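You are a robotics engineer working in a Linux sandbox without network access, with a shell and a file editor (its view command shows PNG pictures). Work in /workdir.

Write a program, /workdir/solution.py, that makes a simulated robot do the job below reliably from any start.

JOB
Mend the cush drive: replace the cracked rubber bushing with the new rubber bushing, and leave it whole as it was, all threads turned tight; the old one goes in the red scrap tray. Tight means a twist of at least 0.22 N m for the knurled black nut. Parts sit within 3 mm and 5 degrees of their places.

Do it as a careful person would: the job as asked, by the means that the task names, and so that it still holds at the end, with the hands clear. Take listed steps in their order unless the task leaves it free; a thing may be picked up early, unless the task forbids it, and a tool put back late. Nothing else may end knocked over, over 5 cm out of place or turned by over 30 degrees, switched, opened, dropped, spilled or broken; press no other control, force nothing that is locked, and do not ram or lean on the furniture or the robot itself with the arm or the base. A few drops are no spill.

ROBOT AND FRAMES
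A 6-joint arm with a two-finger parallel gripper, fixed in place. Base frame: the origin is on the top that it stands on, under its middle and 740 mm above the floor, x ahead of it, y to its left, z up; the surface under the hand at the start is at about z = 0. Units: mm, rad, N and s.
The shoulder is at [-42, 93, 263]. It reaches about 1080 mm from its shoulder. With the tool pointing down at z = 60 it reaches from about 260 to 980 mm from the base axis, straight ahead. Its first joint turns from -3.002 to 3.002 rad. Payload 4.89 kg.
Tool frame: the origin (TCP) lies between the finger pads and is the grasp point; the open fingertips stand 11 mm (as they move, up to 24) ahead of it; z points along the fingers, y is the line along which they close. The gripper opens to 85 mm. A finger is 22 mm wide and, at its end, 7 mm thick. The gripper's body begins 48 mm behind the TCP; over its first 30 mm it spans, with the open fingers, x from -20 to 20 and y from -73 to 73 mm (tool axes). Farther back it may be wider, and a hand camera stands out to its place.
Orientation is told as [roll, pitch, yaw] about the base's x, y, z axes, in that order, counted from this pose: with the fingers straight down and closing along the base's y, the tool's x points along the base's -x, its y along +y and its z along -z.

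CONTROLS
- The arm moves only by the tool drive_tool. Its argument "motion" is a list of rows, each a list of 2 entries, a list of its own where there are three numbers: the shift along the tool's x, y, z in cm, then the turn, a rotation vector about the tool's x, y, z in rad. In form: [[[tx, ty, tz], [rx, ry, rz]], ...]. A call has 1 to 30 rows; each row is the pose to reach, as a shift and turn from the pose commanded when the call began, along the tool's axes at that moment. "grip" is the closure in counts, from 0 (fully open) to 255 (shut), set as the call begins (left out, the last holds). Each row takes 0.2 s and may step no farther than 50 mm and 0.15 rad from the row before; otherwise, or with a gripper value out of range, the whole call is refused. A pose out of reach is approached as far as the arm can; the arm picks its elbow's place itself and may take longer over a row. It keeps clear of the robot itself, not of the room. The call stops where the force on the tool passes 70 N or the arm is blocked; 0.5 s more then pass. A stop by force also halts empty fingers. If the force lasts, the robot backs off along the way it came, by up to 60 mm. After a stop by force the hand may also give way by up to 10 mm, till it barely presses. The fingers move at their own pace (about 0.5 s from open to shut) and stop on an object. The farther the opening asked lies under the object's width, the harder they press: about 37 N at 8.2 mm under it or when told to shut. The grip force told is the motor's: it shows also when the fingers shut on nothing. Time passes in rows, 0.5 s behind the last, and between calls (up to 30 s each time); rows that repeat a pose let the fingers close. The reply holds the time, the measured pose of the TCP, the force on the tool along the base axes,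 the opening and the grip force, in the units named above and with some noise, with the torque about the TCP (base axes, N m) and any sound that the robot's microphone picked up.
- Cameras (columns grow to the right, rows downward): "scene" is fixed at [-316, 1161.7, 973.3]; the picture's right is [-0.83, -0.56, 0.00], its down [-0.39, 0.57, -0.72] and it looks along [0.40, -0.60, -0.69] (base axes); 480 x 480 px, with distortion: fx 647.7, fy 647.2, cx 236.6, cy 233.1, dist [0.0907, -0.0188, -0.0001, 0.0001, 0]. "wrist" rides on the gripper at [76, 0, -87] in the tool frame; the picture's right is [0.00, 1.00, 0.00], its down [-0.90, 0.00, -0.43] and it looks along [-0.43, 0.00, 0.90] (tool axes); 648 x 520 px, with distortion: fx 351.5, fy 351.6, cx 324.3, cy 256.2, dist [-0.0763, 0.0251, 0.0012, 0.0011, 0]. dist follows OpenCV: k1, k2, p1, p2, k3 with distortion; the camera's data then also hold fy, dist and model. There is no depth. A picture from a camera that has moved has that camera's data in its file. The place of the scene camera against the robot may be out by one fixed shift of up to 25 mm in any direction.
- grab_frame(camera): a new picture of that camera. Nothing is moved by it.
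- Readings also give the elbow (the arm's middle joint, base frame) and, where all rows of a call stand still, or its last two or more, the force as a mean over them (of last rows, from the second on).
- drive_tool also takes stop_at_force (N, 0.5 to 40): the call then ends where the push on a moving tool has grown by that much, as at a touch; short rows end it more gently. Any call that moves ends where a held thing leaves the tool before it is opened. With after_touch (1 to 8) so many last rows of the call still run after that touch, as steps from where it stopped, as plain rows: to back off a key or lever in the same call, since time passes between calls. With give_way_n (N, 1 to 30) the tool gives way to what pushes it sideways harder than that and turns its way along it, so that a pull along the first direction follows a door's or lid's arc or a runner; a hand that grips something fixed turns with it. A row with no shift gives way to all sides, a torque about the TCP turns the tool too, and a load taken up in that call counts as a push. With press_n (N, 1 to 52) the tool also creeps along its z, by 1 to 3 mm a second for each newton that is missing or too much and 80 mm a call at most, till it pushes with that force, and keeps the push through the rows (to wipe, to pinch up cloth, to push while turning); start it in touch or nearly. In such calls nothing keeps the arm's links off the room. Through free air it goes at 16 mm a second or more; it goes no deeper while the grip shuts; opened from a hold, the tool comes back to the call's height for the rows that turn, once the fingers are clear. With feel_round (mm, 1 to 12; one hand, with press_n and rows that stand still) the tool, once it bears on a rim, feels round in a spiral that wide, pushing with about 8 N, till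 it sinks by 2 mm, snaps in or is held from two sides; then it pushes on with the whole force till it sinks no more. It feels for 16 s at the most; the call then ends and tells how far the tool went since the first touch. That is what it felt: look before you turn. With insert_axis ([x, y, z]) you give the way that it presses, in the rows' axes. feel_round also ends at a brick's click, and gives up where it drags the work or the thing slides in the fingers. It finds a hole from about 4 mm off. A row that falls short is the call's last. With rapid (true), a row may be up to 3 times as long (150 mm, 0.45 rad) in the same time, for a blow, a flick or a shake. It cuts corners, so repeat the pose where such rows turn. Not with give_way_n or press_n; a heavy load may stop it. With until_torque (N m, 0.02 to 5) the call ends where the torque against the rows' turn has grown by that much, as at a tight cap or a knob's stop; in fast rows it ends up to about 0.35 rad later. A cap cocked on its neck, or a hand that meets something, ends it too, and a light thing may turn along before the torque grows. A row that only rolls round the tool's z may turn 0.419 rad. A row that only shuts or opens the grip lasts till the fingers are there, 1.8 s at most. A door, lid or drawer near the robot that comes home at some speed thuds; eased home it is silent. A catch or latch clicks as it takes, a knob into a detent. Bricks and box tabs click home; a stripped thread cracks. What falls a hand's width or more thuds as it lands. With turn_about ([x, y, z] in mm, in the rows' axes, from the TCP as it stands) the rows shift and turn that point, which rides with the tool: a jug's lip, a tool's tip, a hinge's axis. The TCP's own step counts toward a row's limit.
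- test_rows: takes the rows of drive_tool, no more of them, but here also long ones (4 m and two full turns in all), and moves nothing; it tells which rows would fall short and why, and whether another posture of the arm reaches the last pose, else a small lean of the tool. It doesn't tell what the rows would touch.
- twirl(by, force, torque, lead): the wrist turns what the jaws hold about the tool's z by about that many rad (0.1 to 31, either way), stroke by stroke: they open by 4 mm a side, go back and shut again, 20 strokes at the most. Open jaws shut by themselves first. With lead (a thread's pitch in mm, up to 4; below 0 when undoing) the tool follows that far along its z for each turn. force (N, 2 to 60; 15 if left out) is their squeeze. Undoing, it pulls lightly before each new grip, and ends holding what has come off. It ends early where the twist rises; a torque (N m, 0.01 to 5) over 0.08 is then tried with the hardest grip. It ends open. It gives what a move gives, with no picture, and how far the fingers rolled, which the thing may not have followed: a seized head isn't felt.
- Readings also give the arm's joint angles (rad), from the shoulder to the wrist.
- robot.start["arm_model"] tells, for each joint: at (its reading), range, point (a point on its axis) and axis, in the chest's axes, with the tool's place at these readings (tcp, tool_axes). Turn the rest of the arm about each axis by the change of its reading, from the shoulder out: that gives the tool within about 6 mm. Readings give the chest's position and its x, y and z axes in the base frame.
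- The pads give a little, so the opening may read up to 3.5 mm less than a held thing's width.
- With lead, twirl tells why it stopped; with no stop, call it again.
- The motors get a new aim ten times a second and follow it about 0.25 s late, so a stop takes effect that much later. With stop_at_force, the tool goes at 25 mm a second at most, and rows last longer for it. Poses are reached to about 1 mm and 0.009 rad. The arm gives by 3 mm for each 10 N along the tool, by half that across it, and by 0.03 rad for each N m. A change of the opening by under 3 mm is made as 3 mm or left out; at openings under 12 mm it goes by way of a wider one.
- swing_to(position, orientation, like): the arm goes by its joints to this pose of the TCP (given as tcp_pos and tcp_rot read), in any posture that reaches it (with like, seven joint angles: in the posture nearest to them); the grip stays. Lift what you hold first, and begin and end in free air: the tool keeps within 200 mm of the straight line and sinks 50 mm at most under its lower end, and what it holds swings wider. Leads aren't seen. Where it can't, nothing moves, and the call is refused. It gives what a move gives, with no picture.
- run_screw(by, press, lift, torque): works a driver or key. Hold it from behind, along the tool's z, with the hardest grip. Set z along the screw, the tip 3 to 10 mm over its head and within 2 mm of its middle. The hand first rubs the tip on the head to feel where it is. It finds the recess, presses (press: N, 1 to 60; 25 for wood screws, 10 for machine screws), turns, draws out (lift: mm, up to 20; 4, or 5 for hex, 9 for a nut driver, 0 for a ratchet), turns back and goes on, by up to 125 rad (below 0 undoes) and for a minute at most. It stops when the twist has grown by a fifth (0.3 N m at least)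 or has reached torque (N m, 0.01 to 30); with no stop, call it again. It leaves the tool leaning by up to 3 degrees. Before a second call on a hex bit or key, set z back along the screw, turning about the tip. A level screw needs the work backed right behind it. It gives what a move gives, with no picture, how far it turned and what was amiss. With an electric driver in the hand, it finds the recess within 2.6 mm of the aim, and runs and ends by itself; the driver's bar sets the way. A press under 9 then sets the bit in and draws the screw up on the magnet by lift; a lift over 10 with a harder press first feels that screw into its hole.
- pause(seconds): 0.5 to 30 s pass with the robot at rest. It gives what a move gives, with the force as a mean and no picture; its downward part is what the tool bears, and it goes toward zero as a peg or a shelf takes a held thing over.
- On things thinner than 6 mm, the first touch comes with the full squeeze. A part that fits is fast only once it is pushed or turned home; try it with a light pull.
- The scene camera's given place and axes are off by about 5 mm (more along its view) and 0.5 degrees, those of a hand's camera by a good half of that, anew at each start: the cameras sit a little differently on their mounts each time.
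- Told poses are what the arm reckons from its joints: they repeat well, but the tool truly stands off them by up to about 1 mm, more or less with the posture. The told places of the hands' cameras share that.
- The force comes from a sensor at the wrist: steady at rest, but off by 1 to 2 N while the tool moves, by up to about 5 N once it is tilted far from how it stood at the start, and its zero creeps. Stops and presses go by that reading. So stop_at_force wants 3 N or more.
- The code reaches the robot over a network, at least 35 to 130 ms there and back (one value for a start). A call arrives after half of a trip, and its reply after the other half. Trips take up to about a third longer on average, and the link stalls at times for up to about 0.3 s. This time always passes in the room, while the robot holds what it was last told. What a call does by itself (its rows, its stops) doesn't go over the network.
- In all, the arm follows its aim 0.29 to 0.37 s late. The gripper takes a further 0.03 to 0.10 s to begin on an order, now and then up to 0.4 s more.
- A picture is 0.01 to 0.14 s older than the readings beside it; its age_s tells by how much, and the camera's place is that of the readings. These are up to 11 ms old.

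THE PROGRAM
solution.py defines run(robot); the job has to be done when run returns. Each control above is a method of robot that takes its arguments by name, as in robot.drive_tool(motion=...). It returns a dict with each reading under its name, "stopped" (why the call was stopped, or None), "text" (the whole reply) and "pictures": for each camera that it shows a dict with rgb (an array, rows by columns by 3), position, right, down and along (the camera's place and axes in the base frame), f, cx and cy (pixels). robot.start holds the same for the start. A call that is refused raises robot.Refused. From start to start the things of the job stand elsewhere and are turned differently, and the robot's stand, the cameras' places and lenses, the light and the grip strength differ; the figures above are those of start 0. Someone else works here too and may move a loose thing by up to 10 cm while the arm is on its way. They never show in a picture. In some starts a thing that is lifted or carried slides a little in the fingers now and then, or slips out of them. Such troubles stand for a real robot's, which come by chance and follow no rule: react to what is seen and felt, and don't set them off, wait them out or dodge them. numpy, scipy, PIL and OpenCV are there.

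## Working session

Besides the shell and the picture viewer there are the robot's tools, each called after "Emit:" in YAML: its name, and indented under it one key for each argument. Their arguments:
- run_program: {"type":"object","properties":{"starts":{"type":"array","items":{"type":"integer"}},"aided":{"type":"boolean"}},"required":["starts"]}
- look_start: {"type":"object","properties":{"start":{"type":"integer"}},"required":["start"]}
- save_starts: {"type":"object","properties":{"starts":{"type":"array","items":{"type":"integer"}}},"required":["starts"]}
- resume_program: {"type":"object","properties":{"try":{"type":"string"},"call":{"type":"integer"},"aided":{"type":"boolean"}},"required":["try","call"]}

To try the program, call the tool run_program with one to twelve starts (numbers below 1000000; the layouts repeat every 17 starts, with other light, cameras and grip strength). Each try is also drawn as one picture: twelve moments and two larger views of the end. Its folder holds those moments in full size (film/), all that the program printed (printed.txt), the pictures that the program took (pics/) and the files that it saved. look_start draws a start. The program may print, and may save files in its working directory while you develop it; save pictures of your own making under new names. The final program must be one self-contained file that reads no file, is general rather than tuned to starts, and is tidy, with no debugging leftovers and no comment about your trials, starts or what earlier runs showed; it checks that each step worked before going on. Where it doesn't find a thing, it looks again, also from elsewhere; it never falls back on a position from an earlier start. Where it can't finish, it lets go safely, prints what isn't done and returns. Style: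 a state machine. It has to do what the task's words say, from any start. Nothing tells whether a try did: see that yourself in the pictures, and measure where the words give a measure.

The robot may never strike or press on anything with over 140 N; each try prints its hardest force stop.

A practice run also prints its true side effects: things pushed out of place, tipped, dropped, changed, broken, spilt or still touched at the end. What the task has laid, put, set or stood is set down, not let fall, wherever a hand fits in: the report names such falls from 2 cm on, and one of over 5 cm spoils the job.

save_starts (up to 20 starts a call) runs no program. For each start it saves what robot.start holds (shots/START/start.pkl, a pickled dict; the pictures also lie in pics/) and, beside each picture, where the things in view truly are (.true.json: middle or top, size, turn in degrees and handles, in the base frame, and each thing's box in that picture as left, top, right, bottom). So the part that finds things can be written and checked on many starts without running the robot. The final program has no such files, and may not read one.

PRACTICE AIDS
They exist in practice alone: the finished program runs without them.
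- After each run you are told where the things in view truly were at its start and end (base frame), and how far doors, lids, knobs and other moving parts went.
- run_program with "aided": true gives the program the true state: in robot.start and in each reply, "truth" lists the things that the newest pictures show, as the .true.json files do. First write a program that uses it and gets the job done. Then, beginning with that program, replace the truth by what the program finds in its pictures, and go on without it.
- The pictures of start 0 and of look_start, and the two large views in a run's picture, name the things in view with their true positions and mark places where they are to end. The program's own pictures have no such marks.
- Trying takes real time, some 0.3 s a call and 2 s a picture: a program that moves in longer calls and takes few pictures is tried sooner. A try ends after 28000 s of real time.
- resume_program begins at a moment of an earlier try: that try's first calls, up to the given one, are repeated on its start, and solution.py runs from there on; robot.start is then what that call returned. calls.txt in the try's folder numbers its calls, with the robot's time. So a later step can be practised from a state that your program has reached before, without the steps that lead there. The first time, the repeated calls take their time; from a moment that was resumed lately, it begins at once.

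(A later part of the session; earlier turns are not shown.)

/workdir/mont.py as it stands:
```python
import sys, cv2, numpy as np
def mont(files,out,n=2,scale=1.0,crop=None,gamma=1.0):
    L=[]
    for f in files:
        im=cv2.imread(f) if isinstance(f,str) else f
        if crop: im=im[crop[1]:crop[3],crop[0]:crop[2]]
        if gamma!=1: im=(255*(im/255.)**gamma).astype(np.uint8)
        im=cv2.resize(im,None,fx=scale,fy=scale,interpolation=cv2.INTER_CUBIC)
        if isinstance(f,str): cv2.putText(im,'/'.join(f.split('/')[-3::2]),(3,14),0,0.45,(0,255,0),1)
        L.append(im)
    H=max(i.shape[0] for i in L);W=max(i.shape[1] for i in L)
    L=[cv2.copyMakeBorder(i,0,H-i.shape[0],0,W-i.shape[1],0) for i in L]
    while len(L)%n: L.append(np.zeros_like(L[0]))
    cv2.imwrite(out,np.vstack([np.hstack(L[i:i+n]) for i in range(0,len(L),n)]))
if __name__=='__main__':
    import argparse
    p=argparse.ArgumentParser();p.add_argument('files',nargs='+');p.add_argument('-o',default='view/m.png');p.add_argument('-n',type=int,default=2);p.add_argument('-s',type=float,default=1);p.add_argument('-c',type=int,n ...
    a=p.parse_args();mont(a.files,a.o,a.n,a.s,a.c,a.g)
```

```bash
cd /workdir && sed -n 1,420p src/e_job.py
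```

```text
# ---------------------------------------------------------------------------------------------------- the job

class Place(Enum):
    HOME = 'home in the drive'
    PERCHED = 'on its seat, but not home'
    BENCH = 'on the bench'
    TRAY = 'in the scrap tray'
    ASTRAY = 'wherever it has fallen'
    HAND = 'in the hand'
    LOST = 'out of sight'


class State(Enum):
    FIND_DRIVE = auto()
    TRUE_CAMERA = auto()
    SURVEY = auto()
    NEXT_MOVE = auto()
    FIND_CRACKED = auto()
    FIND_TRAY = auto()
    SEARCH = auto()
    UNSCREW = auto()
    TAKE_OUT = auto()
    PICK_UP = auto()
    FISH_OUT = auto()
    TIP_OVER = auto()
    PARK = auto()
    SCRAP = auto()
    FIT = auto()
    START_THREAD = auto()
    TIGHTEN = auto()
    REVIEW = auto()
    RECOVER = auto()
    GIVE_UP = auto()
    DONE = auto()


@dataclass(eq=False)
class Part:
    name: str
    shape: Shape
    place: Place = Place.HOME
    xy: np.ndarray = None      # where it was last seen or let go
    foot: float = 0.0
    yaw: float = 0.0
    stance: Stance = Stance.UPRIGHT
    tries: int = 0


class Job:
    MOST_TRIES = 24            # reviews and mishaps, for each part

    def __init__(self, robot):
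        self.robot = robot
        self.arm = Arm(robot)
        self.nut = Part('nut', NUT)
        self.collar = Part('collar', COLLAR)
        self.carrier = Part('sprocket carrier', CARRIER)
        self.cracked = Part('cracked bushing', BUSHING)
        self.new = Part('new bushing', BUSHING, Place.LOST)
        self.parts = [self.nut, self.collar, self.carrier, self.cracked, self.new]
        self.moves = [(self.nut, Place.BENCH), (self.collar, Place.BENCH), (self.carrier, Place.BENCH),
                      (self.cracked, Place.TRAY), (self.new, Place.HOME), (self.carrier, Place.HOME),
                      (self.collar, Place.HOME), (self.nut, Place.HOME)]
        self.lookout = self.axle = self.drive_yaw = self.pocket = self.tray = self.bench = None
        self.views = []            # from the last look round the drive
        self.views_before = []     # the same from before the present move
        self.snags = []            # places where a finger met something during the present move
        self.hang = 0.0            # how far the held part's foot is under the TCP
        self.held_yaw = 0.0        # the held part's yaw less the tool's
        self.nut_is_tight = False

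    def run(self, state=State.FIND_DRIVE):
        while state is not State.DONE:
            try:
                state = getattr(self, state.name.lower())()
            except (Trouble, self.robot.Refused) as trouble:
                print(f'{state.name} ({self.part.name}): {trouble}')
                self.part.tries += 1
                if state is State.GIVE_UP:
                    state = State.DONE
                elif self.bench is None or self.part.tries > self.MOST_TRIES + 4:
                    state = State.GIVE_UP
                else:
                    state = State.RECOVER

    # Choosing ways, places and yaws

    @property
    def part(self):
        return self.moves[0][0]

    @property
    def goal(self):
        return self.moves[0][1]

    @property
    def seat(self):
        return self.pocket if self.part.shape is BUSHING else self.axle

    @property
    def held_foot(self):
        return self.arm.position[2] - self.hang

    def go(self, xy, z, yaw):
        """Goes to a pose by a way that clears the drive, carrying a load no higher than it has to."""
        arm = self.arm
        gap = distance(np.linspace(arm.position[:2], xy, 50), self.axle).min()
        if distance(arm.position[:2], xy) < 15 and abs(wrap(yaw - arm.yaw)) < 0.3:
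            clear = 0
        elif not arm.holding:
            clear = OVER_THE_DRIVE
        elif gap > 135 + 60 * (self.part is self.carrier):
            clear = self.hang + 50
        elif gap > 38 and self.part.shape is BUSHING and self.part.stance is Stance.UPRIGHT:
            clear = self.hang + BUSHING.seat + BUSHING.height + 8
        else:
            clear = self.hang + AXLE_TOP + 14
        arm.go(xy, z, yaw, clear)

    def free_spot(self):
        """A place on the bench for the present part, leaving the best one to the carrier."""
        reachable = self.arm.reaches_easily
        taken = [(part.xy, part.shape.radius + 5) for part in self.parts
                 if part.place is Place.BENCH and part is not self.part] + [(xy, 10) for xy in self.snags]
        if self.part is self.carrier:
            return self.bench.best_spot(CARRIER.radius, reachable, taken)
        if self.cracked.place is Place.HOME and self.carrier.place is Place.HOME:
            taken.append((self.bench.best_spot(CARRIER.radius, reachable, taken), CARRIER.radius + 5))
        return self.bench.best_spot(28, reachable, taken)

    def in_range(self, xy, yaws, margin=0.15):
        return abs(self.arm.wrist_for(xy, yaws)) < self.arm.wrist_range - margin

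    def easiest(self, xy, yaws):
        """Of several yaws, the one within the wrist's range that takes the least turning."""
        return yaws[np.argmin(abs(self.arm.wrist_for(xy, yaws) - self.arm.wrist) - 10 * self.in_range(xy, yaws))]

    def hand_gaps(self, xy, yaws, opening, lean=0.0, foot=0.0):
        """For each yaw, the gaps that the hand keeps to the things round a part at xy."""
        fingers = xy + heading(yaws + QUARTER)[:, None] * [[1], [-1]] * (opening / 2 + 4)
        posts = [(self.axle, 20)] + [(snag, 4) for snag in self.snags]
        if self.part.shape is BUSHING:
            posts += [(pocket, BUSHING.radius) for pocket in bolt_places(self.axle, self.drive_yaw)
                      if distance(pocket, self.pocket) > 1]
        gaps = [distance(fingers, post) - radius - 12 for post, radius in posts]
        gaps.append([[abs(inset(self.tray, finger)) - 14 for finger in pair] for pair in fingers])
        if foot < 35:
            gaps.append(self.bench.hand_gaps(xy, self.part.shape.radius, yaws, opening, lean))
        return np.concatenate(gaps, 1)

    def roomiest(self, xy, yaws, opening, lean=0.0, foot=0.0):
        """Of several yaws for the hand at a part, the easiest among those that leave it the most room."""
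        gaps = np.minimum(self.hand_gaps(xy, yaws, opening, lean, foot), 25)
        room = gaps.sum(1) + gaps.min(1) + 1000 * self.in_range(xy, yaws)
        return self.easiest(xy, yaws[room > room.max() - 4])

    def seat_yaw(self):
        """The tool's yaw for taking the present part out of the drive or putting it in."""
        part = self.part
        if part.shape is BUSHING:
            inward = self.axle - self.pocket
            return np.arctan2(inward[1], inward[0])
        if part is self.carrier:
            if part.place is Place.HAND:
                return self.drive_yaw - self.held_yaw
            return self.easiest(self.axle, part.yaw + QUARTER * np.arange(4))
        return self.arm.yaw_for(self.axle, -STROKE / 2) if part is self.nut else self.arm.yaw

    def pick_yaw(self, xy):
        """The tool's yaw for taking the present part from the bench."""
        yaws = self.arm.yaw + EVERY_WAY
        if self.part is self.carrier:
            turns = QUARTER * np.arange(4)
            yaws = self.part.yaw + turns[self.in_range(self.axle, self.drive_yaw + turns)]
        return self.roomiest(xy, yaws, self.part.shape.opening)

    # Looking

    def look_from(self, xy, z, yaw):
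        self.arm.go(xy, z, yaw, OVER_THE_DRIVE)
        return self.arm.look()

    def look_round(self):
        self.arm.rise_to(OVER_THE_DRIVE)
        self.arm.open_to(85)
        return [self.look_from(self.lookout, z, self.arm.yaw_for(self.lookout, wrist)) for z, wrist in LOOKOUTS]

    def look_farther(self):
        """Yields views of the bench from all round the drive, and takes them into its map."""
        views = list(self.views)
        for angle in EVERY_WAY[::4]:
            xy = self.arm.within_reach(self.axle + 220 * heading(angle))
            for _ in range(2):
                yaw = self.easiest(xy, self.arm.yaw + np.array([QUARTER, -QUARTER]))
                views.append(self.look_from(xy, LOOKOUT_HEIGHT, yaw))
            self.bench = Bench(self.axle, views)
            yield from views[-2:]

    def take_stock(self, views):
        self.views, self.bench = views, Bench(self.axle, views)
        self.tray = find_tray(views, self.axle, 450)

    def sightings(self, view, part, centre, reach):
        """Yields the places where a view shows the part on the bench, the nearest to the centre first."""
        carrier = part is self.carrier
        places = sprocket_places(view, centre, reach, 0) if carrier else blobs(view, part.shape, centre, reach)
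        others = [other for other in self.parts if other is not part and other.place is Place.BENCH]
        for xy in sorted(places, key=lambda place: distance(place, centre)):
            if not self.bench.may_hold_part(xy) or not self.arm.reaches(xy):
                continue
            if carrier:
                xy, yaw = carrier_pose(view, xy, 0) or (xy, np.nan)
                yield Sighting(xy, yaw=part.yaw + wrap(yaw - part.yaw, QUARTER))
            elif inset(self.tray, xy) < 0 and all(distance(xy, other.xy) > other.shape.radius for other in others):
                yield from filter(None, [make_out(view, part.shape, xy)])

    def inspect(self, xy):
        """Looks closely at the bench for the present part, and follows it till it shows right under the hand."""
        part = self.part
        for _ in range(4):
            yaw = self.pick_yaw(xy)
            self.go(xy, part.shape.height + (135 if part is self.carrier else 85), yaw)
            seen = next(self.sightings(self.arm.look(), part, xy, 125), None)
            if seen is None:
                break
            moved, xy = distance(seen.xy, xy), seen.xy
            if not np.isnan(seen.yaw):
                part.xy, part.foot, part.yaw, part.stance = xy, 0.0, seen.yaw, seen.stance
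                if moved < 10:
                    part.place = Place.BENCH
                    return True
        return False

    def locate(self):
        """Works out from the last look round where the present part is."""
        part, shape = self.part, self.part.shape
        foot = on_seat(self.views, shape, self.seat)
        if foot is not None:
            home = foot < shape.seat + 2.5 and (part is not self.nut or self.nut_is_tight)
            part.place, part.xy, part.foot = Place.HOME if home else Place.PERCHED, self.seat, foot
            part.stance = Stance.UPRIGHT
            return
        part.place = Place.LOST
        if part is self.carrier:
            return
        vacated = None
        if self.goal is not Place.HOME:
            ends = [[*self.seat, shape.seat], [*self.seat, shape.seat + shape.height + 1]]
            vacated = np.concatenate([end + (shape.radius + 1) * OUTWARD for end in ends])
        for view, before in zip(self.views, self.views_before):
            view.compare(before, at_height(self.axle, 60), vacated)
            if part is not self.cracked:
                view.change *= 1 - view.wood
        middle = find_stray(self.views, self.axle)
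        if middle is None or not self.arm.reaches(middle[:2]):
            return
        xy, in_tray = middle[:2], inset(self.tray, middle) > 5
        in_the_open = distance(xy, self.axle) > PLATE_RADIUS and not in_tray
        if part is self.cracked or not (in_the_open and self.inspect(xy)):
            part.place = Place.TRAY if in_tray else Place.ASTRAY
            part.xy, part.foot, part.stance = xy, max(middle[2] - 14, 0), Stance.LYING

    # Handling

    def hover(self, yaw):
        """Brings the open fingers to just above the present part."""
        part, arm = self.part, self.arm
        arm.move(at_height(part.xy, part.foot + part.shape.height + FINGERTIPS + 6), turn=wrap(yaw - arm.yaw))

    def grasp(self):
        """Lowers the open fingers round the present part and shuts them."""
        part, shape, arm = self.part, self.part.shape, self.arm
        z = part.foot + shape.grip
        if shape is BUSHING and part.place is not Place.BENCH:
            z = max(z, POCKET_RIM + FINGERTIPS + 1)
        if arm.feel(arm.position[2] - z, 7) and arm.position[2] > z + 2.5:
            self.note_snags()
            raise Trouble('the fingers met something on their way down')
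        if not arm.shut_on(shape.width):
            raise Trouble('the fingers missed it')
        self.hang, self.held_yaw = arm.position[2] - part.foot, part.yaw - arm.yaw

    def note_snags(self):
        arm = self.arm
        self.snags += list(arm.position[:2] + heading(arm.yaw + QUARTER) * [[1], [-1]] * (arm.width / 2 + 4))

    def lift_out(self, rise, force):
        if self.arm.feel(-rise, force):
            raise Trouble('it sticks')
        self.part.place = Place.HAND

    def let_go(self, spread=12):
        """Opens the fingers, and rises clear of the part."""
        arm, part = self.arm, self.part
        part.place, part.xy, part.yaw = Place.LOST, arm.position[:2], arm.yaw + self.held_yaw
        arm.open_to(arm.width + spread)
        arm.move(arm.position + [0, 0, 45], lean=arm.lean)

    def set_down(self, xy, yaw, floor):
        """Lowers the held part till it stands, and lets go."""
        self.go(xy, floor + self.hang + 45, yaw)
        if not self.arm.feel(66, 4, gently=27) or self.held_foot > floor + 20:
            self.snags.append(xy)
            raise Trouble('it did not come to stand where it should')
        self.let_go()

    def pull_test(self):
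        """Whether the thread holds the nut against a light pull."""
        self.arm.roll(0, hold=2)
        resting = self.arm.force[2]
        self.arm.roll(0, 2.0, hold=3)
        holds = self.arm.force[2] < resting - 2.0
        self.arm.roll(0, -2.0)
        return holds

    def regrip(self, wrist, lightly=False):
        """Lets go of the nut on the axle and takes it again with the wrist at this angle."""
        self.arm.open_to(NUT.opening, roll=wrist - self.arm.wrist)
        if not self.arm.shut_on(NUT.width, lightly=lightly):
            raise Trouble('the fingers missed it')

    def peak_twist(self):
        """Turns the nut on by small steps in the full grip, till the twist is high enough. Gives the highest felt."""
        self.regrip(min(self.arm.wrist, 0.0))
        peak = 0.0
        for _ in range(20):
            self.arm.roll(0.04, hold=2)
            peak = max(peak, self.arm.reply['torque'][2])
            if peak >= TIGHTEN_TO:
                break
        return peak

    def line_up_carrier(self):
        """The turn that brings the held carrier's pins over the bushings."""
        arm = self.arm
        _, bolts = find_bolts(arm.look(), arm.position[:2], self.held_foot)
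        sides = [bolts[index] - bolts[(index + 1) % 4] for index in bolts if (index + 1) % 4 in bolts]
        if not sides:
            return 0.0
        turn = np.mean([wrap(self.drive_yaw - np.arctan2(y, x), QUARTER) for x, y, _ in sides])
        print('dbg line up', len(sides), round(turn, 3))
        return turn if abs(turn) > 0.02 else 0.0

    # The states

    def find_drive(self):
        """Goes above what looks like the sprocket. If nothing does, the hand feels its way to other viewpoints."""
        arm = self.arm
        home, bearing = arm.position[:2], np.arctan2(*(arm.position[:2] - arm.pivot)[::-1])
        vantages = [home] + [arm.pivot + 480 * heading(bearing + side) for side in (0, 0.7, -0.7)]
        for vantage in [None] + vantages:
            if vantage is None:
                views = [View(self.robot.start['pictures']['scene'])]
            else:
                arm.rise_to(500)
                arm.move(at_height(vantage, 500), stop_at_force=8)
                views = [arm.look(), View(self.robot.grab_frame(camera='scene')['pictures']['scene'])]
            guesses = [xy for view in views for xy in sprocket_places(view, (0, 0), 900, CARRIER.seat, 5)]
            for guess in filter(arm.reaches, guesses):
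                view = self.look_from(guess, LOOKOUT_HEIGHT, arm.yaw)
                for xy in sprocket_places(view, guess, 60, CARRIER.seat, 2):
                    pose = carrier_pose(view, xy, CARRIER.seat)
                    if pose:
                        self.axle, self.drive_yaw = pose
                        return State.TRUE_CAMERA
        raise Trouble('the drive was not found')

    def true_camera(self):
        """Finds the drive's exact place, and the camera's on the hand, from views of the bolts from all sides."""
        arm = self.arm
        self.lookout = self.axle
        self.views = self.look_round()
        views = list(self.views)
        for wrist in (None, -1.0, 1.0, 2.8):
            if wrist is not None:
                views.append(self.look_from(self.lookout, 250, arm.yaw_for(self.lookout, wrist)))
            for _ in range(2):
                sightings = []
                for view in views:
                    view.remount(arm.camera_error)
                    for xy in sprocket_places(view, self.axle, 20, CARRIER.seat, 2)[:1]:
                        for bolt in find_bolts(view, xy, CARRIER.seat)[1].values():
                            index = distance(bolt_places(xy, self.drive_yaw), bolt[:2]).argmin()
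                            sightings.append((view, index, view.project(bolt)))
                arm.camera_error, self.axle, self.drive_yaw, miss = fit_camera(sightings, self.axle, self.drive_yaw)
            if len(sightings) >= 14 and miss < 0.7:
                return State.SURVEY
        raise Trouble('the pictures of the drive do not agree with each other')

    def survey(self):
        """Maps the bench, and notes where the parts are."""
        self.take_stock([view.remount(self.arm.camera_error) for view in self.views])
        self.views_before = self.views
        for part in self.nut, self.collar, self.carrier:
            part.xy, part.foot, part.yaw = self.axle, part.shape.seat, self.drive_yaw
        seen = [sighting.xy for view in self.views for sighting in self.sightings(view, self.new, self.axle, 400)]
        if seen:
            self.new.place, self.new.xy = Place.BENCH, max(seen, key=lambda xy: np.sum(distance(seen, xy) < 6))
        return State.NEXT_MOVE

    def next_move(self):
        """Strikes off the present move if it is done, and else picks its next step from where the part is."""
        part = self.part
        if part.place is self.goal:
            if len(self.moves) == 1:
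                print('The cush drive is mended.')
                return State.DONE
            self.moves.pop(0)
            self.views_before, self.snags = self.views, []
            return State.NEXT_MOVE
        if part.place is Place.HAND:
            return {Place.BENCH: State.PARK, Place.TRAY: State.SCRAP, Place.HOME: State.FIT}[self.goal]
        if part.tries > self.MOST_TRIES:
            return State.GIVE_UP
        if part is self.cracked and self.pocket is None:
            return State.FIND_CRACKED
        if part is self.cracked and self.tray is None:
            return State.FIND_TRAY
```

```bash
cd /workdir && sed -n 420,900p src/e_job.py
```

```text
            return State.FIND_TRAY
        if part.place in (Place.HOME, Place.PERCHED):
            return State.UNSCREW if part is self.nut else State.TAKE_OUT
        return {Place.LOST: State.SEARCH, Place.BENCH: State.PICK_UP}.get(part.place, State.FISH_OUT)

    def find_cracked(self):
        """Picks out the bushing whose rubber has gone brown."""
        pockets = bolt_places(self.axle, self.drive_yaw)
        closer = ([self.look_from(self.axle, 190, self.drive_yaw + turn) for turn in QUARTER * np.arange(4)]
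                  for _ in range(1))
        for views, margin in zip(chain([self.views], closer), (0.2, 0.08)):
            warmth = [np.median([face_tone(view, BUSHING, at_height(xy, BUSHING.seat))[0] for view in views])
                      for xy in pockets]
            print('dbg warmth', np.round(warmth, 2).tolist())
            second, first = np.sort(warmth)[-2:]
            if first > second + margin:
                self.pocket = self.cracked.xy = pockets[np.argmax(warmth)]
                self.cracked.foot = BUSHING.seat
                return State.NEXT_MOVE
        print('None of the bushings looks cracked.')
        return State.GIVE_UP

    def find_tray(self):
        for view in self.look_farther():
            self.tray = find_tray([view], self.axle, 600)
            if self.tray is not None:
                return State.NEXT_MOVE
        print('The scrap tray is nowhere to be seen.')
        return State.GIVE_UP

    def search(self):
        """Looks closely at all that might be the part: near its last place first, and then farther out."""
        part = self.part
        last, ruled_out = self.axle if part.xy is None else part.xy, []
        for view in chain(self.views, self.look_farther()):
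            for seen in self.sightings(view, part, last, 600):
                if all(distance(seen.xy, xy) > 30 for xy in ruled_out):
                    if self.inspect(seen.xy):
                        return State.NEXT_MOVE
                    ruled_out.append(seen.xy)
        part.tries += self.MOST_TRIES // 2
        raise Trouble('it is nowhere to be seen within reach')

    def unscrew(self):
        arm, nut = self.arm, self.nut
        arm.open_to(NUT.opening)
        self.go(self.axle, OVER_THE_DRIVE, arm.yaw_for(self.axle, STROKE / 2))
        self.hover(arm.yaw)
        self.grasp()
        self.nut_is_tight = False
        for stroke in range(15):
            if stroke:
                self.regrip(STROKE / 2)
            arm.roll(-STROKE, PITCH * STROKE / TURN)
            nut.foot += PITCH * STROKE / TURN
            if nut.foot > NUT.seat + 8.5 and not self.pull_test():
                self.lift_out(AXLE_TOP + 4 - self.held_foot, 12)
                return State.NEXT_MOVE
        raise Trouble('it does not come off')

    def take_out(self):
        arm, part = self.arm, self.part
        if part is self.carrier and part.place is Place.PERCHED:
            poses = filter(None, (carrier_pose(view, self.axle, part.foot) for view in self.views))
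            part.yaw += next((wrap(yaw - part.yaw, QUARTER) for _, yaw in poses), 0.0)
        arm.open_to(part.shape.opening - 2 * (part.shape is BUSHING))
        self.go(self.seat, OVER_THE_DRIVE, self.seat_yaw())
        self.hover(arm.yaw)
        self.grasp()
        self.lift_out(part.shape.entry + 4 - part.foot, 40)
        return State.NEXT_MOVE

    def pick_up(self):
        arm, part = self.arm, self.part
        arm.open_to(part.shape.opening + 2)
        if not self.inspect(part.xy):
            raise Trouble('it is not where it was')
        if part.stance is not Stance.UPRIGHT:
            return State.TIP_OVER
        self.hover(arm.yaw + wrap(part.yaw - arm.yaw, QUARTER) * (part is self.carrier))
        foot, share = match_edges(arm.look(), part.shape, at_height(part.xy, 0), 6)
        print('dbg hover', round(share, 2), foot[:2] - part.xy)
        if share < 0.3 or distance(foot[:2], part.xy) > 3:
            raise Trouble('it has been moved')
        self.grasp()
        part.place = Place.HAND
        return State.NEXT_MOVE

    def fish_out(self):
        """Takes a fallen part however it lies. One that is still needed goes to the bench first."""
        arm, part = self.arm, self.part
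        opening = 2 * part.shape.radius + 20
        arm.open_to(opening)
        self.go(part.xy, part.foot + FINGERTIPS + 48, self.roomiest(part.xy, EVERY_WAY, opening, foot=part.foot))
        if arm.feel(54, 6, gently=20):
            arm.roll(0, 1.5)
        self.note_snags()
        if not arm.shut_on(28, give_or_take=17):
            raise Trouble('the fingers missed it')
        self.hang = max(arm.position[2] - part.foot, FINGERTIPS) + 6
        self.lift_out(30, 15)
        if self.goal is Place.HOME:
            self.moves.insert(0, (part, Place.BENCH))
        return State.NEXT_MOVE

    def tip_over(self):
        """Gives a part a quarter turn towards upright: takes it leaning one way and sets it down leaning the other."""
        arm, part, shape = self.arm, self.part, self.part.shape
        lying, opening = part.stance is Stance.LYING, shape.opening + 4
        take, leave = (-0.35, 0.79) if lying else (-0.42, 1.12)
        yaws = part.yaw + (np.array([0, np.pi]) if lying else EVERY_WAY)
        if lying and shape is NUT and self.hand_gaps(part.xy, yaws[:1], opening, take).min() > 0:
            yaws = yaws[:1]
        yaw = self.roomiest(part.xy, yaws, opening, take)
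        middle = at_height(part.xy, shape.radius if lying else shape.height / 2)
        tcp = middle - 16 * tool_axes(0, take, yaw)[:, 2]
        tcp[2] = max(tcp[2], FINGERTIPS + 2.5)
        arm.open_to(opening)
        self.go(part.xy, 150, yaw)
        arm.move(tcp + [0, 0, 90], lean=take)
        if arm.feel(90, 6) and arm.position[2] > tcp[2] + 6 or not arm.shut_on(shape.width):
            part.place = Place.ASTRAY
            self.withdraw()
            return State.NEXT_MOVE
        ahead = (middle - arm.position) @ arm.axes
        self.hang = 40
        self.lift_out(30, 15)
        arm.move(arm.position + [0, 0, 35])

        spot = self.free_spot()
        sideways = arm.bearing(spot) + QUARTER * np.array([[1], [-1]]) + np.linspace(-0.8, 0.8, 5)
        yaw = self.roomiest(spot, sideways.ravel(), opening, leave)
        self.go(spot, self.hang + 60, yaw)
        arm.move(at_height(spot, 100) - tool_axes(0, leave, yaw) @ ahead, lean=leave)
        if not arm.feel(100, 5, gently=30) or (arm.position + arm.axes @ ahead)[2] > 32:
            self.snags.append(spot)
            raise Trouble('it did not come down to the bench')
        self.let_go(spread=16)
        self.withdraw()
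        return State.REVIEW

    def park(self):
        spot = self.free_spot()
        self.set_down(spot, self.roomiest(spot, self.arm.yaw + EVERY_WAY, self.part.shape.opening), 0)
        return State.REVIEW

    def scrap(self):
        self.set_down(self.tray.mean(0), self.arm.yaw, 4)
        return State.REVIEW

    def fit(self):
        """Lowers the held part onto its seat. Where it catches, it is twisted, and then felt round, under a light push."""
        arm, part, shape = self.arm, self.part, self.part.shape
        self.go(self.seat, shape.entry + self.hang + 14, self.seat_yaw())
        turn = self.line_up_carrier() if part is self.carrier else 0.0
        arm.move(at_height(self.seat, shape.entry + self.hang + 9), turn=turn)
        for remedy in (None, 'twist', 'twist', 'feel round'):
            if remedy == 'feel round':
                arm.roll(0, hold=2, press_n=12, feel_round=4)
            elif remedy == 'twist' and part is not self.carrier:
                angles = np.copysign([0, 0.15, 0.3, 0.45, 0.6, 0.45, 0.3, 0.15, 0], -arm.wrist)
                arm.drive([(np.zeros(3), [0, 0, angle]) for angle in angles], press_n=8)
            if self.held_foot > shape.home:
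                arm.feel(self.held_foot - shape.seat + 4, 10 if part is self.carrier else 5, gently=12)
            if self.held_foot < shape.home:
                break
        else:
            if part is not self.nut:
                raise Trouble('it does not go home')
        if part is self.nut:
            return State.START_THREAD
        self.let_go(spread=10)
        if shape is BUSHING:
            arm.open_to(0)
            arm.feel(arm.position[2] - (shape.seat + shape.height + FINGERTIPS - 6), 12, gently=12)
        return State.REVIEW

    def start_thread(self):
        """Turns the nut under a light push till the thread holds it."""
        arm = self.arm
        for attempt in range(3):
            if attempt:
                arm.roll(-STROKE, press_n=3)
            arm.roll(STROKE, press_n=5)
            arm.roll(0, 1.5)
            if self.pull_test():
                self.nut.place = Place.PERCHED
                return State.TIGHTEN
        raise Trouble('it does not take the thread')

    def tighten(self):
        """Runs the nut down in a grip that slips before it strains, and then draws it tight."""
        arm = self.arm
        arm.open_to(NUT.opening)
        arm.move(at_height(self.axle, NUT.seat + NUT.grip + 7))
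        for _ in range(12):
            self.regrip(-STROKE / 2, lightly=True)
            if arm.roll(STROKE, -PITCH * STROKE / TURN, until_torque=0.12) and self.peak_twist() > TIGHT + 0.06:
                self.nut_is_tight = True
                self.let_go()
                return State.REVIEW
        raise Trouble('it does not come tight')

    def review(self):
        self.part.tries += 1
        self.take_stock(self.look_round())
        if self.seat is not None:
            self.locate()
        return State.NEXT_MOVE

    def withdraw(self):
        """Opens the fingers a little and rises till the hand is upright and clear of the drive."""
        arm = self.arm
        arm.open_to(arm.width + 8)
        arm.move(at_height(arm.position[:2], arm.position[2] + 40), lean=arm.lean)
        arm.move(at_height(arm.position[:2], max(arm.position[2], OVER_THE_DRIVE)))

    def recover(self):
        """Backs out. A part that is still in the hand and did not fit is set down, to be taken afresh."""
        arm, part = self.arm, self.part
        if not (arm.holding and part.place is Place.HAND):
            self.withdraw()
            return State.REVIEW
        arm.feel(-40, 40)
        arm.move(arm.position + [0, 0, 20])
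        if self.goal is Place.HOME:
            self.moves.insert(0, (part, Place.BENCH))
        return State.NEXT_MOVE

    def give_up(self):
        for part, goal in self.moves:
            print(f'Not done: the {part.name} was to be {goal.value}, and is {part.place.value}.')
        if self.arm.holding and self.part.place is Place.HAND:
            self.arm.feel(self.held_foot + 10, 5)
        self.withdraw()
        return State.DONE
```

```bash
cd /workdir && cat mk.py dev.py tv.py an.py; ls; ls runs | tail -30
```

```text
"""mk.py [final] | [stop=STATE] [resume=runs/xxx:call] [patch=file]"""
import sys, glob
src=''.join(open(f).read() for f in sorted(glob.glob('/workdir/src/*.py')))
a=dict(x.split('=') if '=' in x else (x,1) for x in sys.argv[1:])
if 'final' not in a:
    cfg=''
    if 'stop' in a: cfg+=f"_STOP_AT = {a['stop']!r}\n"
    if 'drop' in a:
        n,seed,*p=a['drop'].split(','); cfg+=f"_DROP = {dict(n=int(n),seed=int(seed),p=dict(zip(['nut','collar','sprocket carrier','cracked bushing','new bushing'],map(float,p))))!r}\n"
    if 'resume' in a:
        r,c=a['resume'].split(':'); f=glob.glob(f'/workdir/runs/{r}*/**/state_{c}.txt',recursive=True)[0]
        cfg+=f"_RESUME = ({c}, {open(f).read()!r})\n"
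    src+=open('/workdir/dev.py').read().replace('#CONFIG\n',cfg)
    if 'patch' in a: src+='\n'+open(a['patch']).read()
compile(src,'s','exec'); open('/workdir/solution.py','w').write(src); print(len(src.split('\n')),'lines')


# ======== development wrapper ========
import json as _json, pickle as _pickle, base64 as _b64, zlib as _zlib, time as _time, traceback as _tb
np.set_printoptions(precision=1, suppress=True, linewidth=200)
_STOP_AT = None
_RESUME = None
_DROP = None
#CONFIG
_TRACE = open('trace.txt', 'w')
_print = print


def _trace(*a):
    _print(*a, file=_TRACE, flush=True)


def print(*a):
    _trace(*a)
    if str(a[0]).split(' ')[0] != 'dbg': _print(*a)


_NAMES = {'nut': 'knurled black nut', 'collar': 'axle collar', 'sprocket carrier': 'gold sprocket carrier',
          'cracked bushing': 'cracked rubber bushing', 'new bushing': 'new rubber bushing'}


class _Spy:
    def __init__(s, robot):
        s.r = robot; s.start = robot.start; s.Refused = robot.Refused; s.n = _RESUME[0] if _RESUME else 0
        s.job = None; s.state = ''; s.last = robot.start; s.log = open('log.jsonl', 'w'); s.moves = open('moves.jsonl', 'w')
        s.rng = np.random.default_rng(int(np.asarray(robot.start['pictures']['wrist']['rgb'])[::40, ::40].sum()) + (_DROP or {}).get('seed', 0)) if robot.start.get('pictures') and 'wrist' in robot.start['pictures'] else np.random.default_rng(1)
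        s.drop_in = None; s.drops = 0

    def raw(s, **kw):
        s.n += 1
        return s.r.drive_tool(**kw)

    def inject(s, kw):
        """Test rig for the recovery: lets the part fall somewhere on its way."""
        j = s.job
        if s.drop_in is None or not j.arm.holding or set(kw) != {'motion'}: return None
        P = np.array([[0, 0, 0]] + [m[0] for m in kw['motion']]) * 10
        D = np.cumsum(np.linalg.norm(np.diff(P, axis=0), axis=1))
        if D[-1] < s.drop_in:
            s.drop_in -= D[-1]; return None
        k = int(np.searchsorted(D, s.drop_in)); f = (D[k] - s.drop_in) / max(np.linalg.norm(P[k + 1] - P[k]), 1e-6)
        last = [((P[k + 1] * (1 - f) + P[k] * f) / 10).tolist(), kw['motion'][k][1]]
        r = s.raw(motion=kw['motion'][:k] + [last, last])
        near = distance(r['tcp_pos'][:2], j.axle) < 110
        tilt = s.rng.uniform(0, 0.9) * (j.part is not j.carrier) * (r['tcp_pos'][2] > (170 if near else 70)) * (s.rng.random() < _DROP.get('tilt', .7))
        rows = [[[0, 0, 0], [0, float(a), 0]] for a in np.linspace(0, tilt, 8)[1:]]
        if tilt: s.raw(motion=rows)
        s.raw(motion=[[[0, 0, 0], [0, 0, 0]]] * 3, grip=closure(r['width'] + 8))
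        if tilt: s.raw(motion=[[m[0], [0, -m[1][1], 0]] for m in rows])
        r = dict(s.raw(motion=[[[0, 0, 0], [0, 0, 0]]], grip=255)); r['stopped'] = 'rig'
        s.drop_in = None; s.drops += 1
        print(f"RIG dropped {j.part.name} at r{distance(r['tcp_pos'][:2], j.axle):.0f} foot{r['tcp_pos'][2] - j.hang:.0f} tilt{tilt:.2f}")
        return r

    def __getattr__(s, name):
        def call(**kw):
            r = s.inject(kw) if name == 'drive_tool' and _DROP else None
            if r is None:
                s.n += 1
                r = getattr(s.r, name)(**kw)
            j = s.job
            if name == 'grab_frame':
                T = r.get('truth', [])
                s.log.write(_json.dumps(dict(n=s.n, state=s.state, part=j.part.name, goal=j.goal.name, cam=kw['camera'],
                    tcp=list(s.last['tcp_pos']), rot=list(s.last['tcp_rot']), width=s.last['width'], err=list(j.arm.camera_error),
                    off=list(j.arm.camera_offset), hang=j.hang, axle=None if j.axle is None else list(j.axle), yaw=j.drive_yaw,
                    pocket=None if j.pocket is None else list(j.pocket), moves=len(j.moves), truth=T), default=float) + '\n')
                s.log.flush()
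                me = [t for t in T if t['name'] == _NAMES[j.part.name]]
                _trace(f'  {s.n} PIC', *[(t['centre'], t['yaw'], t['tilt']) for t in me])
            else:
                s.last = r
                s.moves.write(_json.dumps(dict(n=s.n, state=s.state, part=j.part.name, tcp=r['tcp_pos'], rot=r['tcp_rot'], w=r['width'], held=j.arm.holding,
                    truth={t['name']: [t['centre'], t['yaw'], t['tilt']] for t in r.get('truth', []) if 'centre' in t}), default=float) + '\n'); s.moves.flush()
                extra = [l[:230] for l in r['text'].split('\n') if not l.startswith(('chest', 'elbow', 'joint', 'clock', 'tcp_', 'contact_f', 'mean f', 'torque', 'width', 'finger_f', 'stopped in row', 'stops so far'))]
                st = r['stopped']
                st = '' if not st else 'TOUCH' if 'changed by as much' in st else 'TORQUE' if 'torque grew' in st else st
                o = {k: v for k, v in kw.items() if k != 'motion'}
                _trace(f"  {s.n} t{r['clock']} {len(kw.get('motion', []))}r {o or ''} p{r['tcp_pos']} r{r['tcp_rot']} q{r['joint angles'][-1]:.1f} F{r.get('mean force', r['contact_force'])} T{r['torque'][2]} w{r['width']} {st} {extra or ''}".replace(', ', ','))
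            return r
        return call


def run(robot):
    spy = _Spy(robot)
    if _RESUME:
        job = Job.__new__(Job); job.__dict__, armdict = _load(_RESUME[1]); state = State.NEXT_MOVE
        job.robot = spy; job.arm = Arm.__new__(Arm); job.arm.__dict__ = armdict; job.arm.robot = spy
        if 'tcp_pos' in robot.start: job.arm.reply = robot.start
        spy.last = job.arm.reply; spy.job = job
        job.take_stock(job.look_round()); job.views_before = job.views
    else:
        job = Job(spy); state = State.FIND_DRIVE
    spy.job = job
    for st in State:
        name = st.name.lower()
        if hasattr(job, name):
            def wrapped(f=getattr(job, name), st=st):
                p = job.part
                if st is State.NEXT_MOVE:
                    if not job.arm.holding: open(f'state_{spy.n}.txt', 'w').write(_dump(job))
                    _trace(f'-- {p.name} {p.place.name} {p.stance.name} {p.xy} foot {p.foot:.1f} yaw {np.degrees(p.yaw):.0f} goal {job.goal.name} tries {p.tries} (after call {spy.n})')
                else:
                    spy.state = st.name
                    _trace(f'== {st.name} {p.name} (after call {spy.n})')
                    if _STOP_AT and st.name == _STOP_AT: return State.DONE
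                    spy.drop_in = None
                    if _DROP and st.name in ('PARK', 'SCRAP', 'FIT') and spy.drops < _DROP['n'] and p.tries < 10 and spy.rng.random() < _DROP['p'].get(p.name, 0):
                        spy.drop_in = spy.rng.uniform(5, 230) + (100 if st.name == 'FIT' and p is not job.new else 0)
                t0 = _time.process_time()
                out = f()
                if _time.process_time() - t0 > 6: _trace('dbg cpu', round(_time.process_time() - t0, 1))
                if st is State.SURVEY:
                    _trace('axle', job.axle.round(2).tolist(), 'yaw', round(np.degrees(job.drive_yaw), 2), 'cam', job.arm.camera_error[:3], job.arm.camera_error[3:] * 1000, 'tray', None if job.tray is None else job.tray.mean(0), 'new', job.new.xy)
                return out
            setattr(job, name, wrapped)
    try:
        job.run(state)
    except Exception:
        print(_tb.format_exc())


def _dump(job):
    def enc(v):
        if isinstance(v, Part): return ('P', job.parts.index(v))
        if isinstance(v, Place): return ('L', v.name)
        if isinstance(v, (list, tuple)): return ('l' if isinstance(v, list) else 't', [enc(x) for x in v])
        if isinstance(v, (View, Bench)): return ('v', None)
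        return ('v', v)
    parts = [{k: (x.name if isinstance(x, Enum) else [NUT, COLLAR, CARRIER, BUSHING].index(x) if isinstance(x, Shape) else x) for k, x in p.__dict__.items()} for p in job.parts]
    d = {k: enc(v) for k, v in job.__dict__.items() if k not in ('robot', 'arm') and not callable(v)}
    arm = {k: v for k, v in job.arm.__dict__.items() if k != 'robot'}
    arm['reply'] = {k: v for k, v in arm['reply'].items() if k not in ('pictures', 'truth')}
    return _b64.b64encode(_zlib.compress(_pickle.dumps((parts, d, arm)))).decode()


def _load(text):
    parts, d, arm = _pickle.loads(_zlib.decompress(_b64.b64decode(text)))
    P = [Part(**{**p, 'shape': [NUT, COLLAR, CARRIER, BUSHING][p['shape']], 'place': Place[p['place']], 'stance': Stance[p['stance']]}) for p in parts]
    def dec(e):
        k, v = e
        if k == 'P': return P[v]
        if k == 'L': return Place[v]
        if k in 'lt': return (list if k == 'l' else tuple)(dec(x) for x in v)
        return v
    return {k: dec(v) for k, v in d.items()}, arm
"""offline helpers"""
import json, glob, pickle, numpy as np, cv2, os
np.set_printoptions(precision=2,suppress=True,linewidth=170)
_src=''.join(open(f).read() for f in sorted(glob.glob('/workdir/src/[a-y]_*.py')))
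exec(compile(_src,'main','exec'))
def loadpic(path):
    path=path.replace('.png','')
    d=json.load(open(path+'.json')); d['rgb']=cv2.imread(path+'.png')[:,:,::-1].copy(); return d
def truth(s):
    return {t['name']:t for f in ('scene','wrist') for t in json.load(open(f'/workdir/shots/{s}/pics/000_{f}.true.json'))['things']}
def classes(v):
    im=np.zeros(v.rgb.shape,np.float32)
    for k,c in (('wood',(60,90,130)),('red',(0,0,255)),('gold',(0,220,255)),('plain',(255,255,255))):
        im+=getattr(v,k)[...,None]*np.array(c,np.float32)
    return np.clip(im,0,255).astype(np.uint8)
from mont import mont
SH={'nut':NUT,'collar':COLLAR,'sprocket carrier':CARRIER,'cracked bushing':BUSHING,'new bushing':BUSHING,'':NUT}
NAMES = {'nut': 'knurled black nut', 'collar': 'axle collar', 'sprocket carrier': 'gold sprocket carrier','cracked bushing': 'cracked rubber bushing', 'new bushing': 'new rubber bushing','':'knurled black nut'}
def runlog(r):
    d=glob.glob(f'/workdir/runs/{r}*')[0] if not os.path.isdir(r) else r
    L=[json.loads(l) for l in open(d+'/log.jsonl')]
    F=[f for f in sorted(glob.glob(d+'/pics/*.png')) if not os.path.basename(f).startswith('000')][-len(L):]
    for l,f in zip(L,F): l['file']=f
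    for l in L: l['dir']=d; l['T']={t['name']:t for t in l['truth']}
    return {l['n']:l for l in L}
def getview(l,err=None):
    pic=loadpic(l['file'])
    tcp=np.array(l['tcp']); v=View(pic,tcp+View(pic).axes@np.array(l['off']))
    v.last_row=v.project(tcp+tool_axes(*l['rot'])@[13,0,FINGERTIPS])[1]
    return v.remount(np.array(l['err'] if err is None else err))
def over(v,shape,feet,half=55,s=4,g=.7):
    c=v.project(feet[0]+[0,0,shape.height/2 if shape is not CARRIER else 42]).round().astype(int); im=cv2.copyMakeBorder(v.rgb[...,::-1],200,200,200,200,0)
    im=im[c[1]+200-half:c[1]+200+half,c[0]+200-half:c[0]+200+half]; im=cv2.resize((255*(im/255.)**g).astype(np.uint8),None,fx=s,fy=s,interpolation=cv2.INTER_CUBIC)
    for foot,col in zip(feet,((0,255,0),(0,0,255),(255,0,0))):
        for e,o in [(e,OUTWARD) for e in shape.edges]:
            for u in (v.project(foot+e.radius*o+[0,0,e.height])-c+half+.5)*s-.5: cv2.circle(im,(int(round(u[0])),int(round(u[1]))),1,col,-1)
    return im

def radii(v,sh,foot):
    out=[]
    for e in sh.edges:
        r=np.arange(e.radius-2,e.radius+2,.1); p=np.array([v.sample(v.channels[e.channel],foot+x*OUTWARD+[0,0,e.height])[0] for x in r])
        d=e.sign*(p[4:]-p[:-4]); out.append(round(float(np.median(r[2:-2][d.argmax(0)])),2))
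    return out
def crop(l,c3,half=45,size=240,g=.7,img=None):
    v=getview(l); c=v.project(np.array(c3,float)).round().astype(int); c=np.clip(c,-100,700)
    im=cv2.copyMakeBorder(v.rgb[...,::-1] if img is None else img(v),300,300,300,300,0)[c[1]+300-half:c[1]+300+half,c[0]+300-half:c[0]+300+half]
    return cv2.resize((255*(im/255.)**g).astype(np.uint8),(size,size),interpolation=cv2.INTER_CUBIC)
def sheet(ims,n,out='view/a.png'):
    ims=list(ims); ims+=[ims[0]*0]*(-len(ims)%n); cv2.imwrite(out,np.vstack([np.hstack(ims[i:i+n]) for i in range(0,len(ims),n)]))
"""an.py RUN: slides and moved things"""
import json,glob,sys,numpy as np
from scipy.spatial.transform import Rotation as R
N={'nut': 'knurled black nut', 'collar': 'axle collar', 'sprocket carrier': 'gold sprocket carrier','cracked bushing': 'cracked rubber bushing', 'new bushing': 'new rubber bushing','':''}
for d in sorted(glob.glob(f'runs/{sys.argv[1]}_*')):
    L=[json.loads(l) for l in open(d+'/moves.jsonl')]
    last={};rel0=None;out=[]
    for l in L:
        me=N[l['part']]
        A=R.from_euler('xyz',l['rot']).as_matrix()@np.diag([-1.,1,-1])
        if l['held'] and l['w']>10 and me in l['truth'] and l['state'] not in('UNSCREW','SCREW_ON','TIGHTEN'):
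            c,yaw,tilt=l['truth'][me]; rel=np.r_[(np.array(c)-l['tcp'])@A,(yaw-np.degrees(l['rot'][2])+180)%360-180,tilt]
            if rel0 is not None and rel0[0]==me and (abs(rel-rel0[1])[:3].max()>1.8 or abs(rel-rel0[1])[3:].max()>2.5): out.append(f"  slide {l['n']} {l['state']} {l['part']} {(rel-rel0[1]).round(1).tolist()} w{l['w']} z{l['tcp'][2]}")
            rel0=(me,rel)
        elif not l['held']: rel0=None
        for k,v in l['truth'].items():
            if k=='black rubber bushing': continue
            if k in last and not(k==me and (l['held'] or last[k][2])) and np.linalg.norm(np.array(v[0])-last[k][0][0])>4: out.append(f"  moved {last[k][1]}..{l['n']} {l['state']} {l['part']}: {k} {last[k][0]} -> {v}")
            last[k]=(v,l['n'],k==me and l['held'])
    print(d); print('\n'.join(out))
an.py
dev.py
exp.py
explib.py
mk.py
mont.py
pics
runs
shots
solution.py
src
src_v1
start0
tv.py
view
vis0.py
014_start1
014_start14
014_start5
014_start8
015_start0
016_start5
017_start0
017_start2
017_start3
017_start4
017_start6
017_start7
018_start1
018_start10
018_start11
018_start12
018_start13
018_start14
018_start15
018_start16
018_start17
018_start7
018_start8
018_start9
019_start15
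020_start15
021_start15
022_start8
023_start10
023_start8
```

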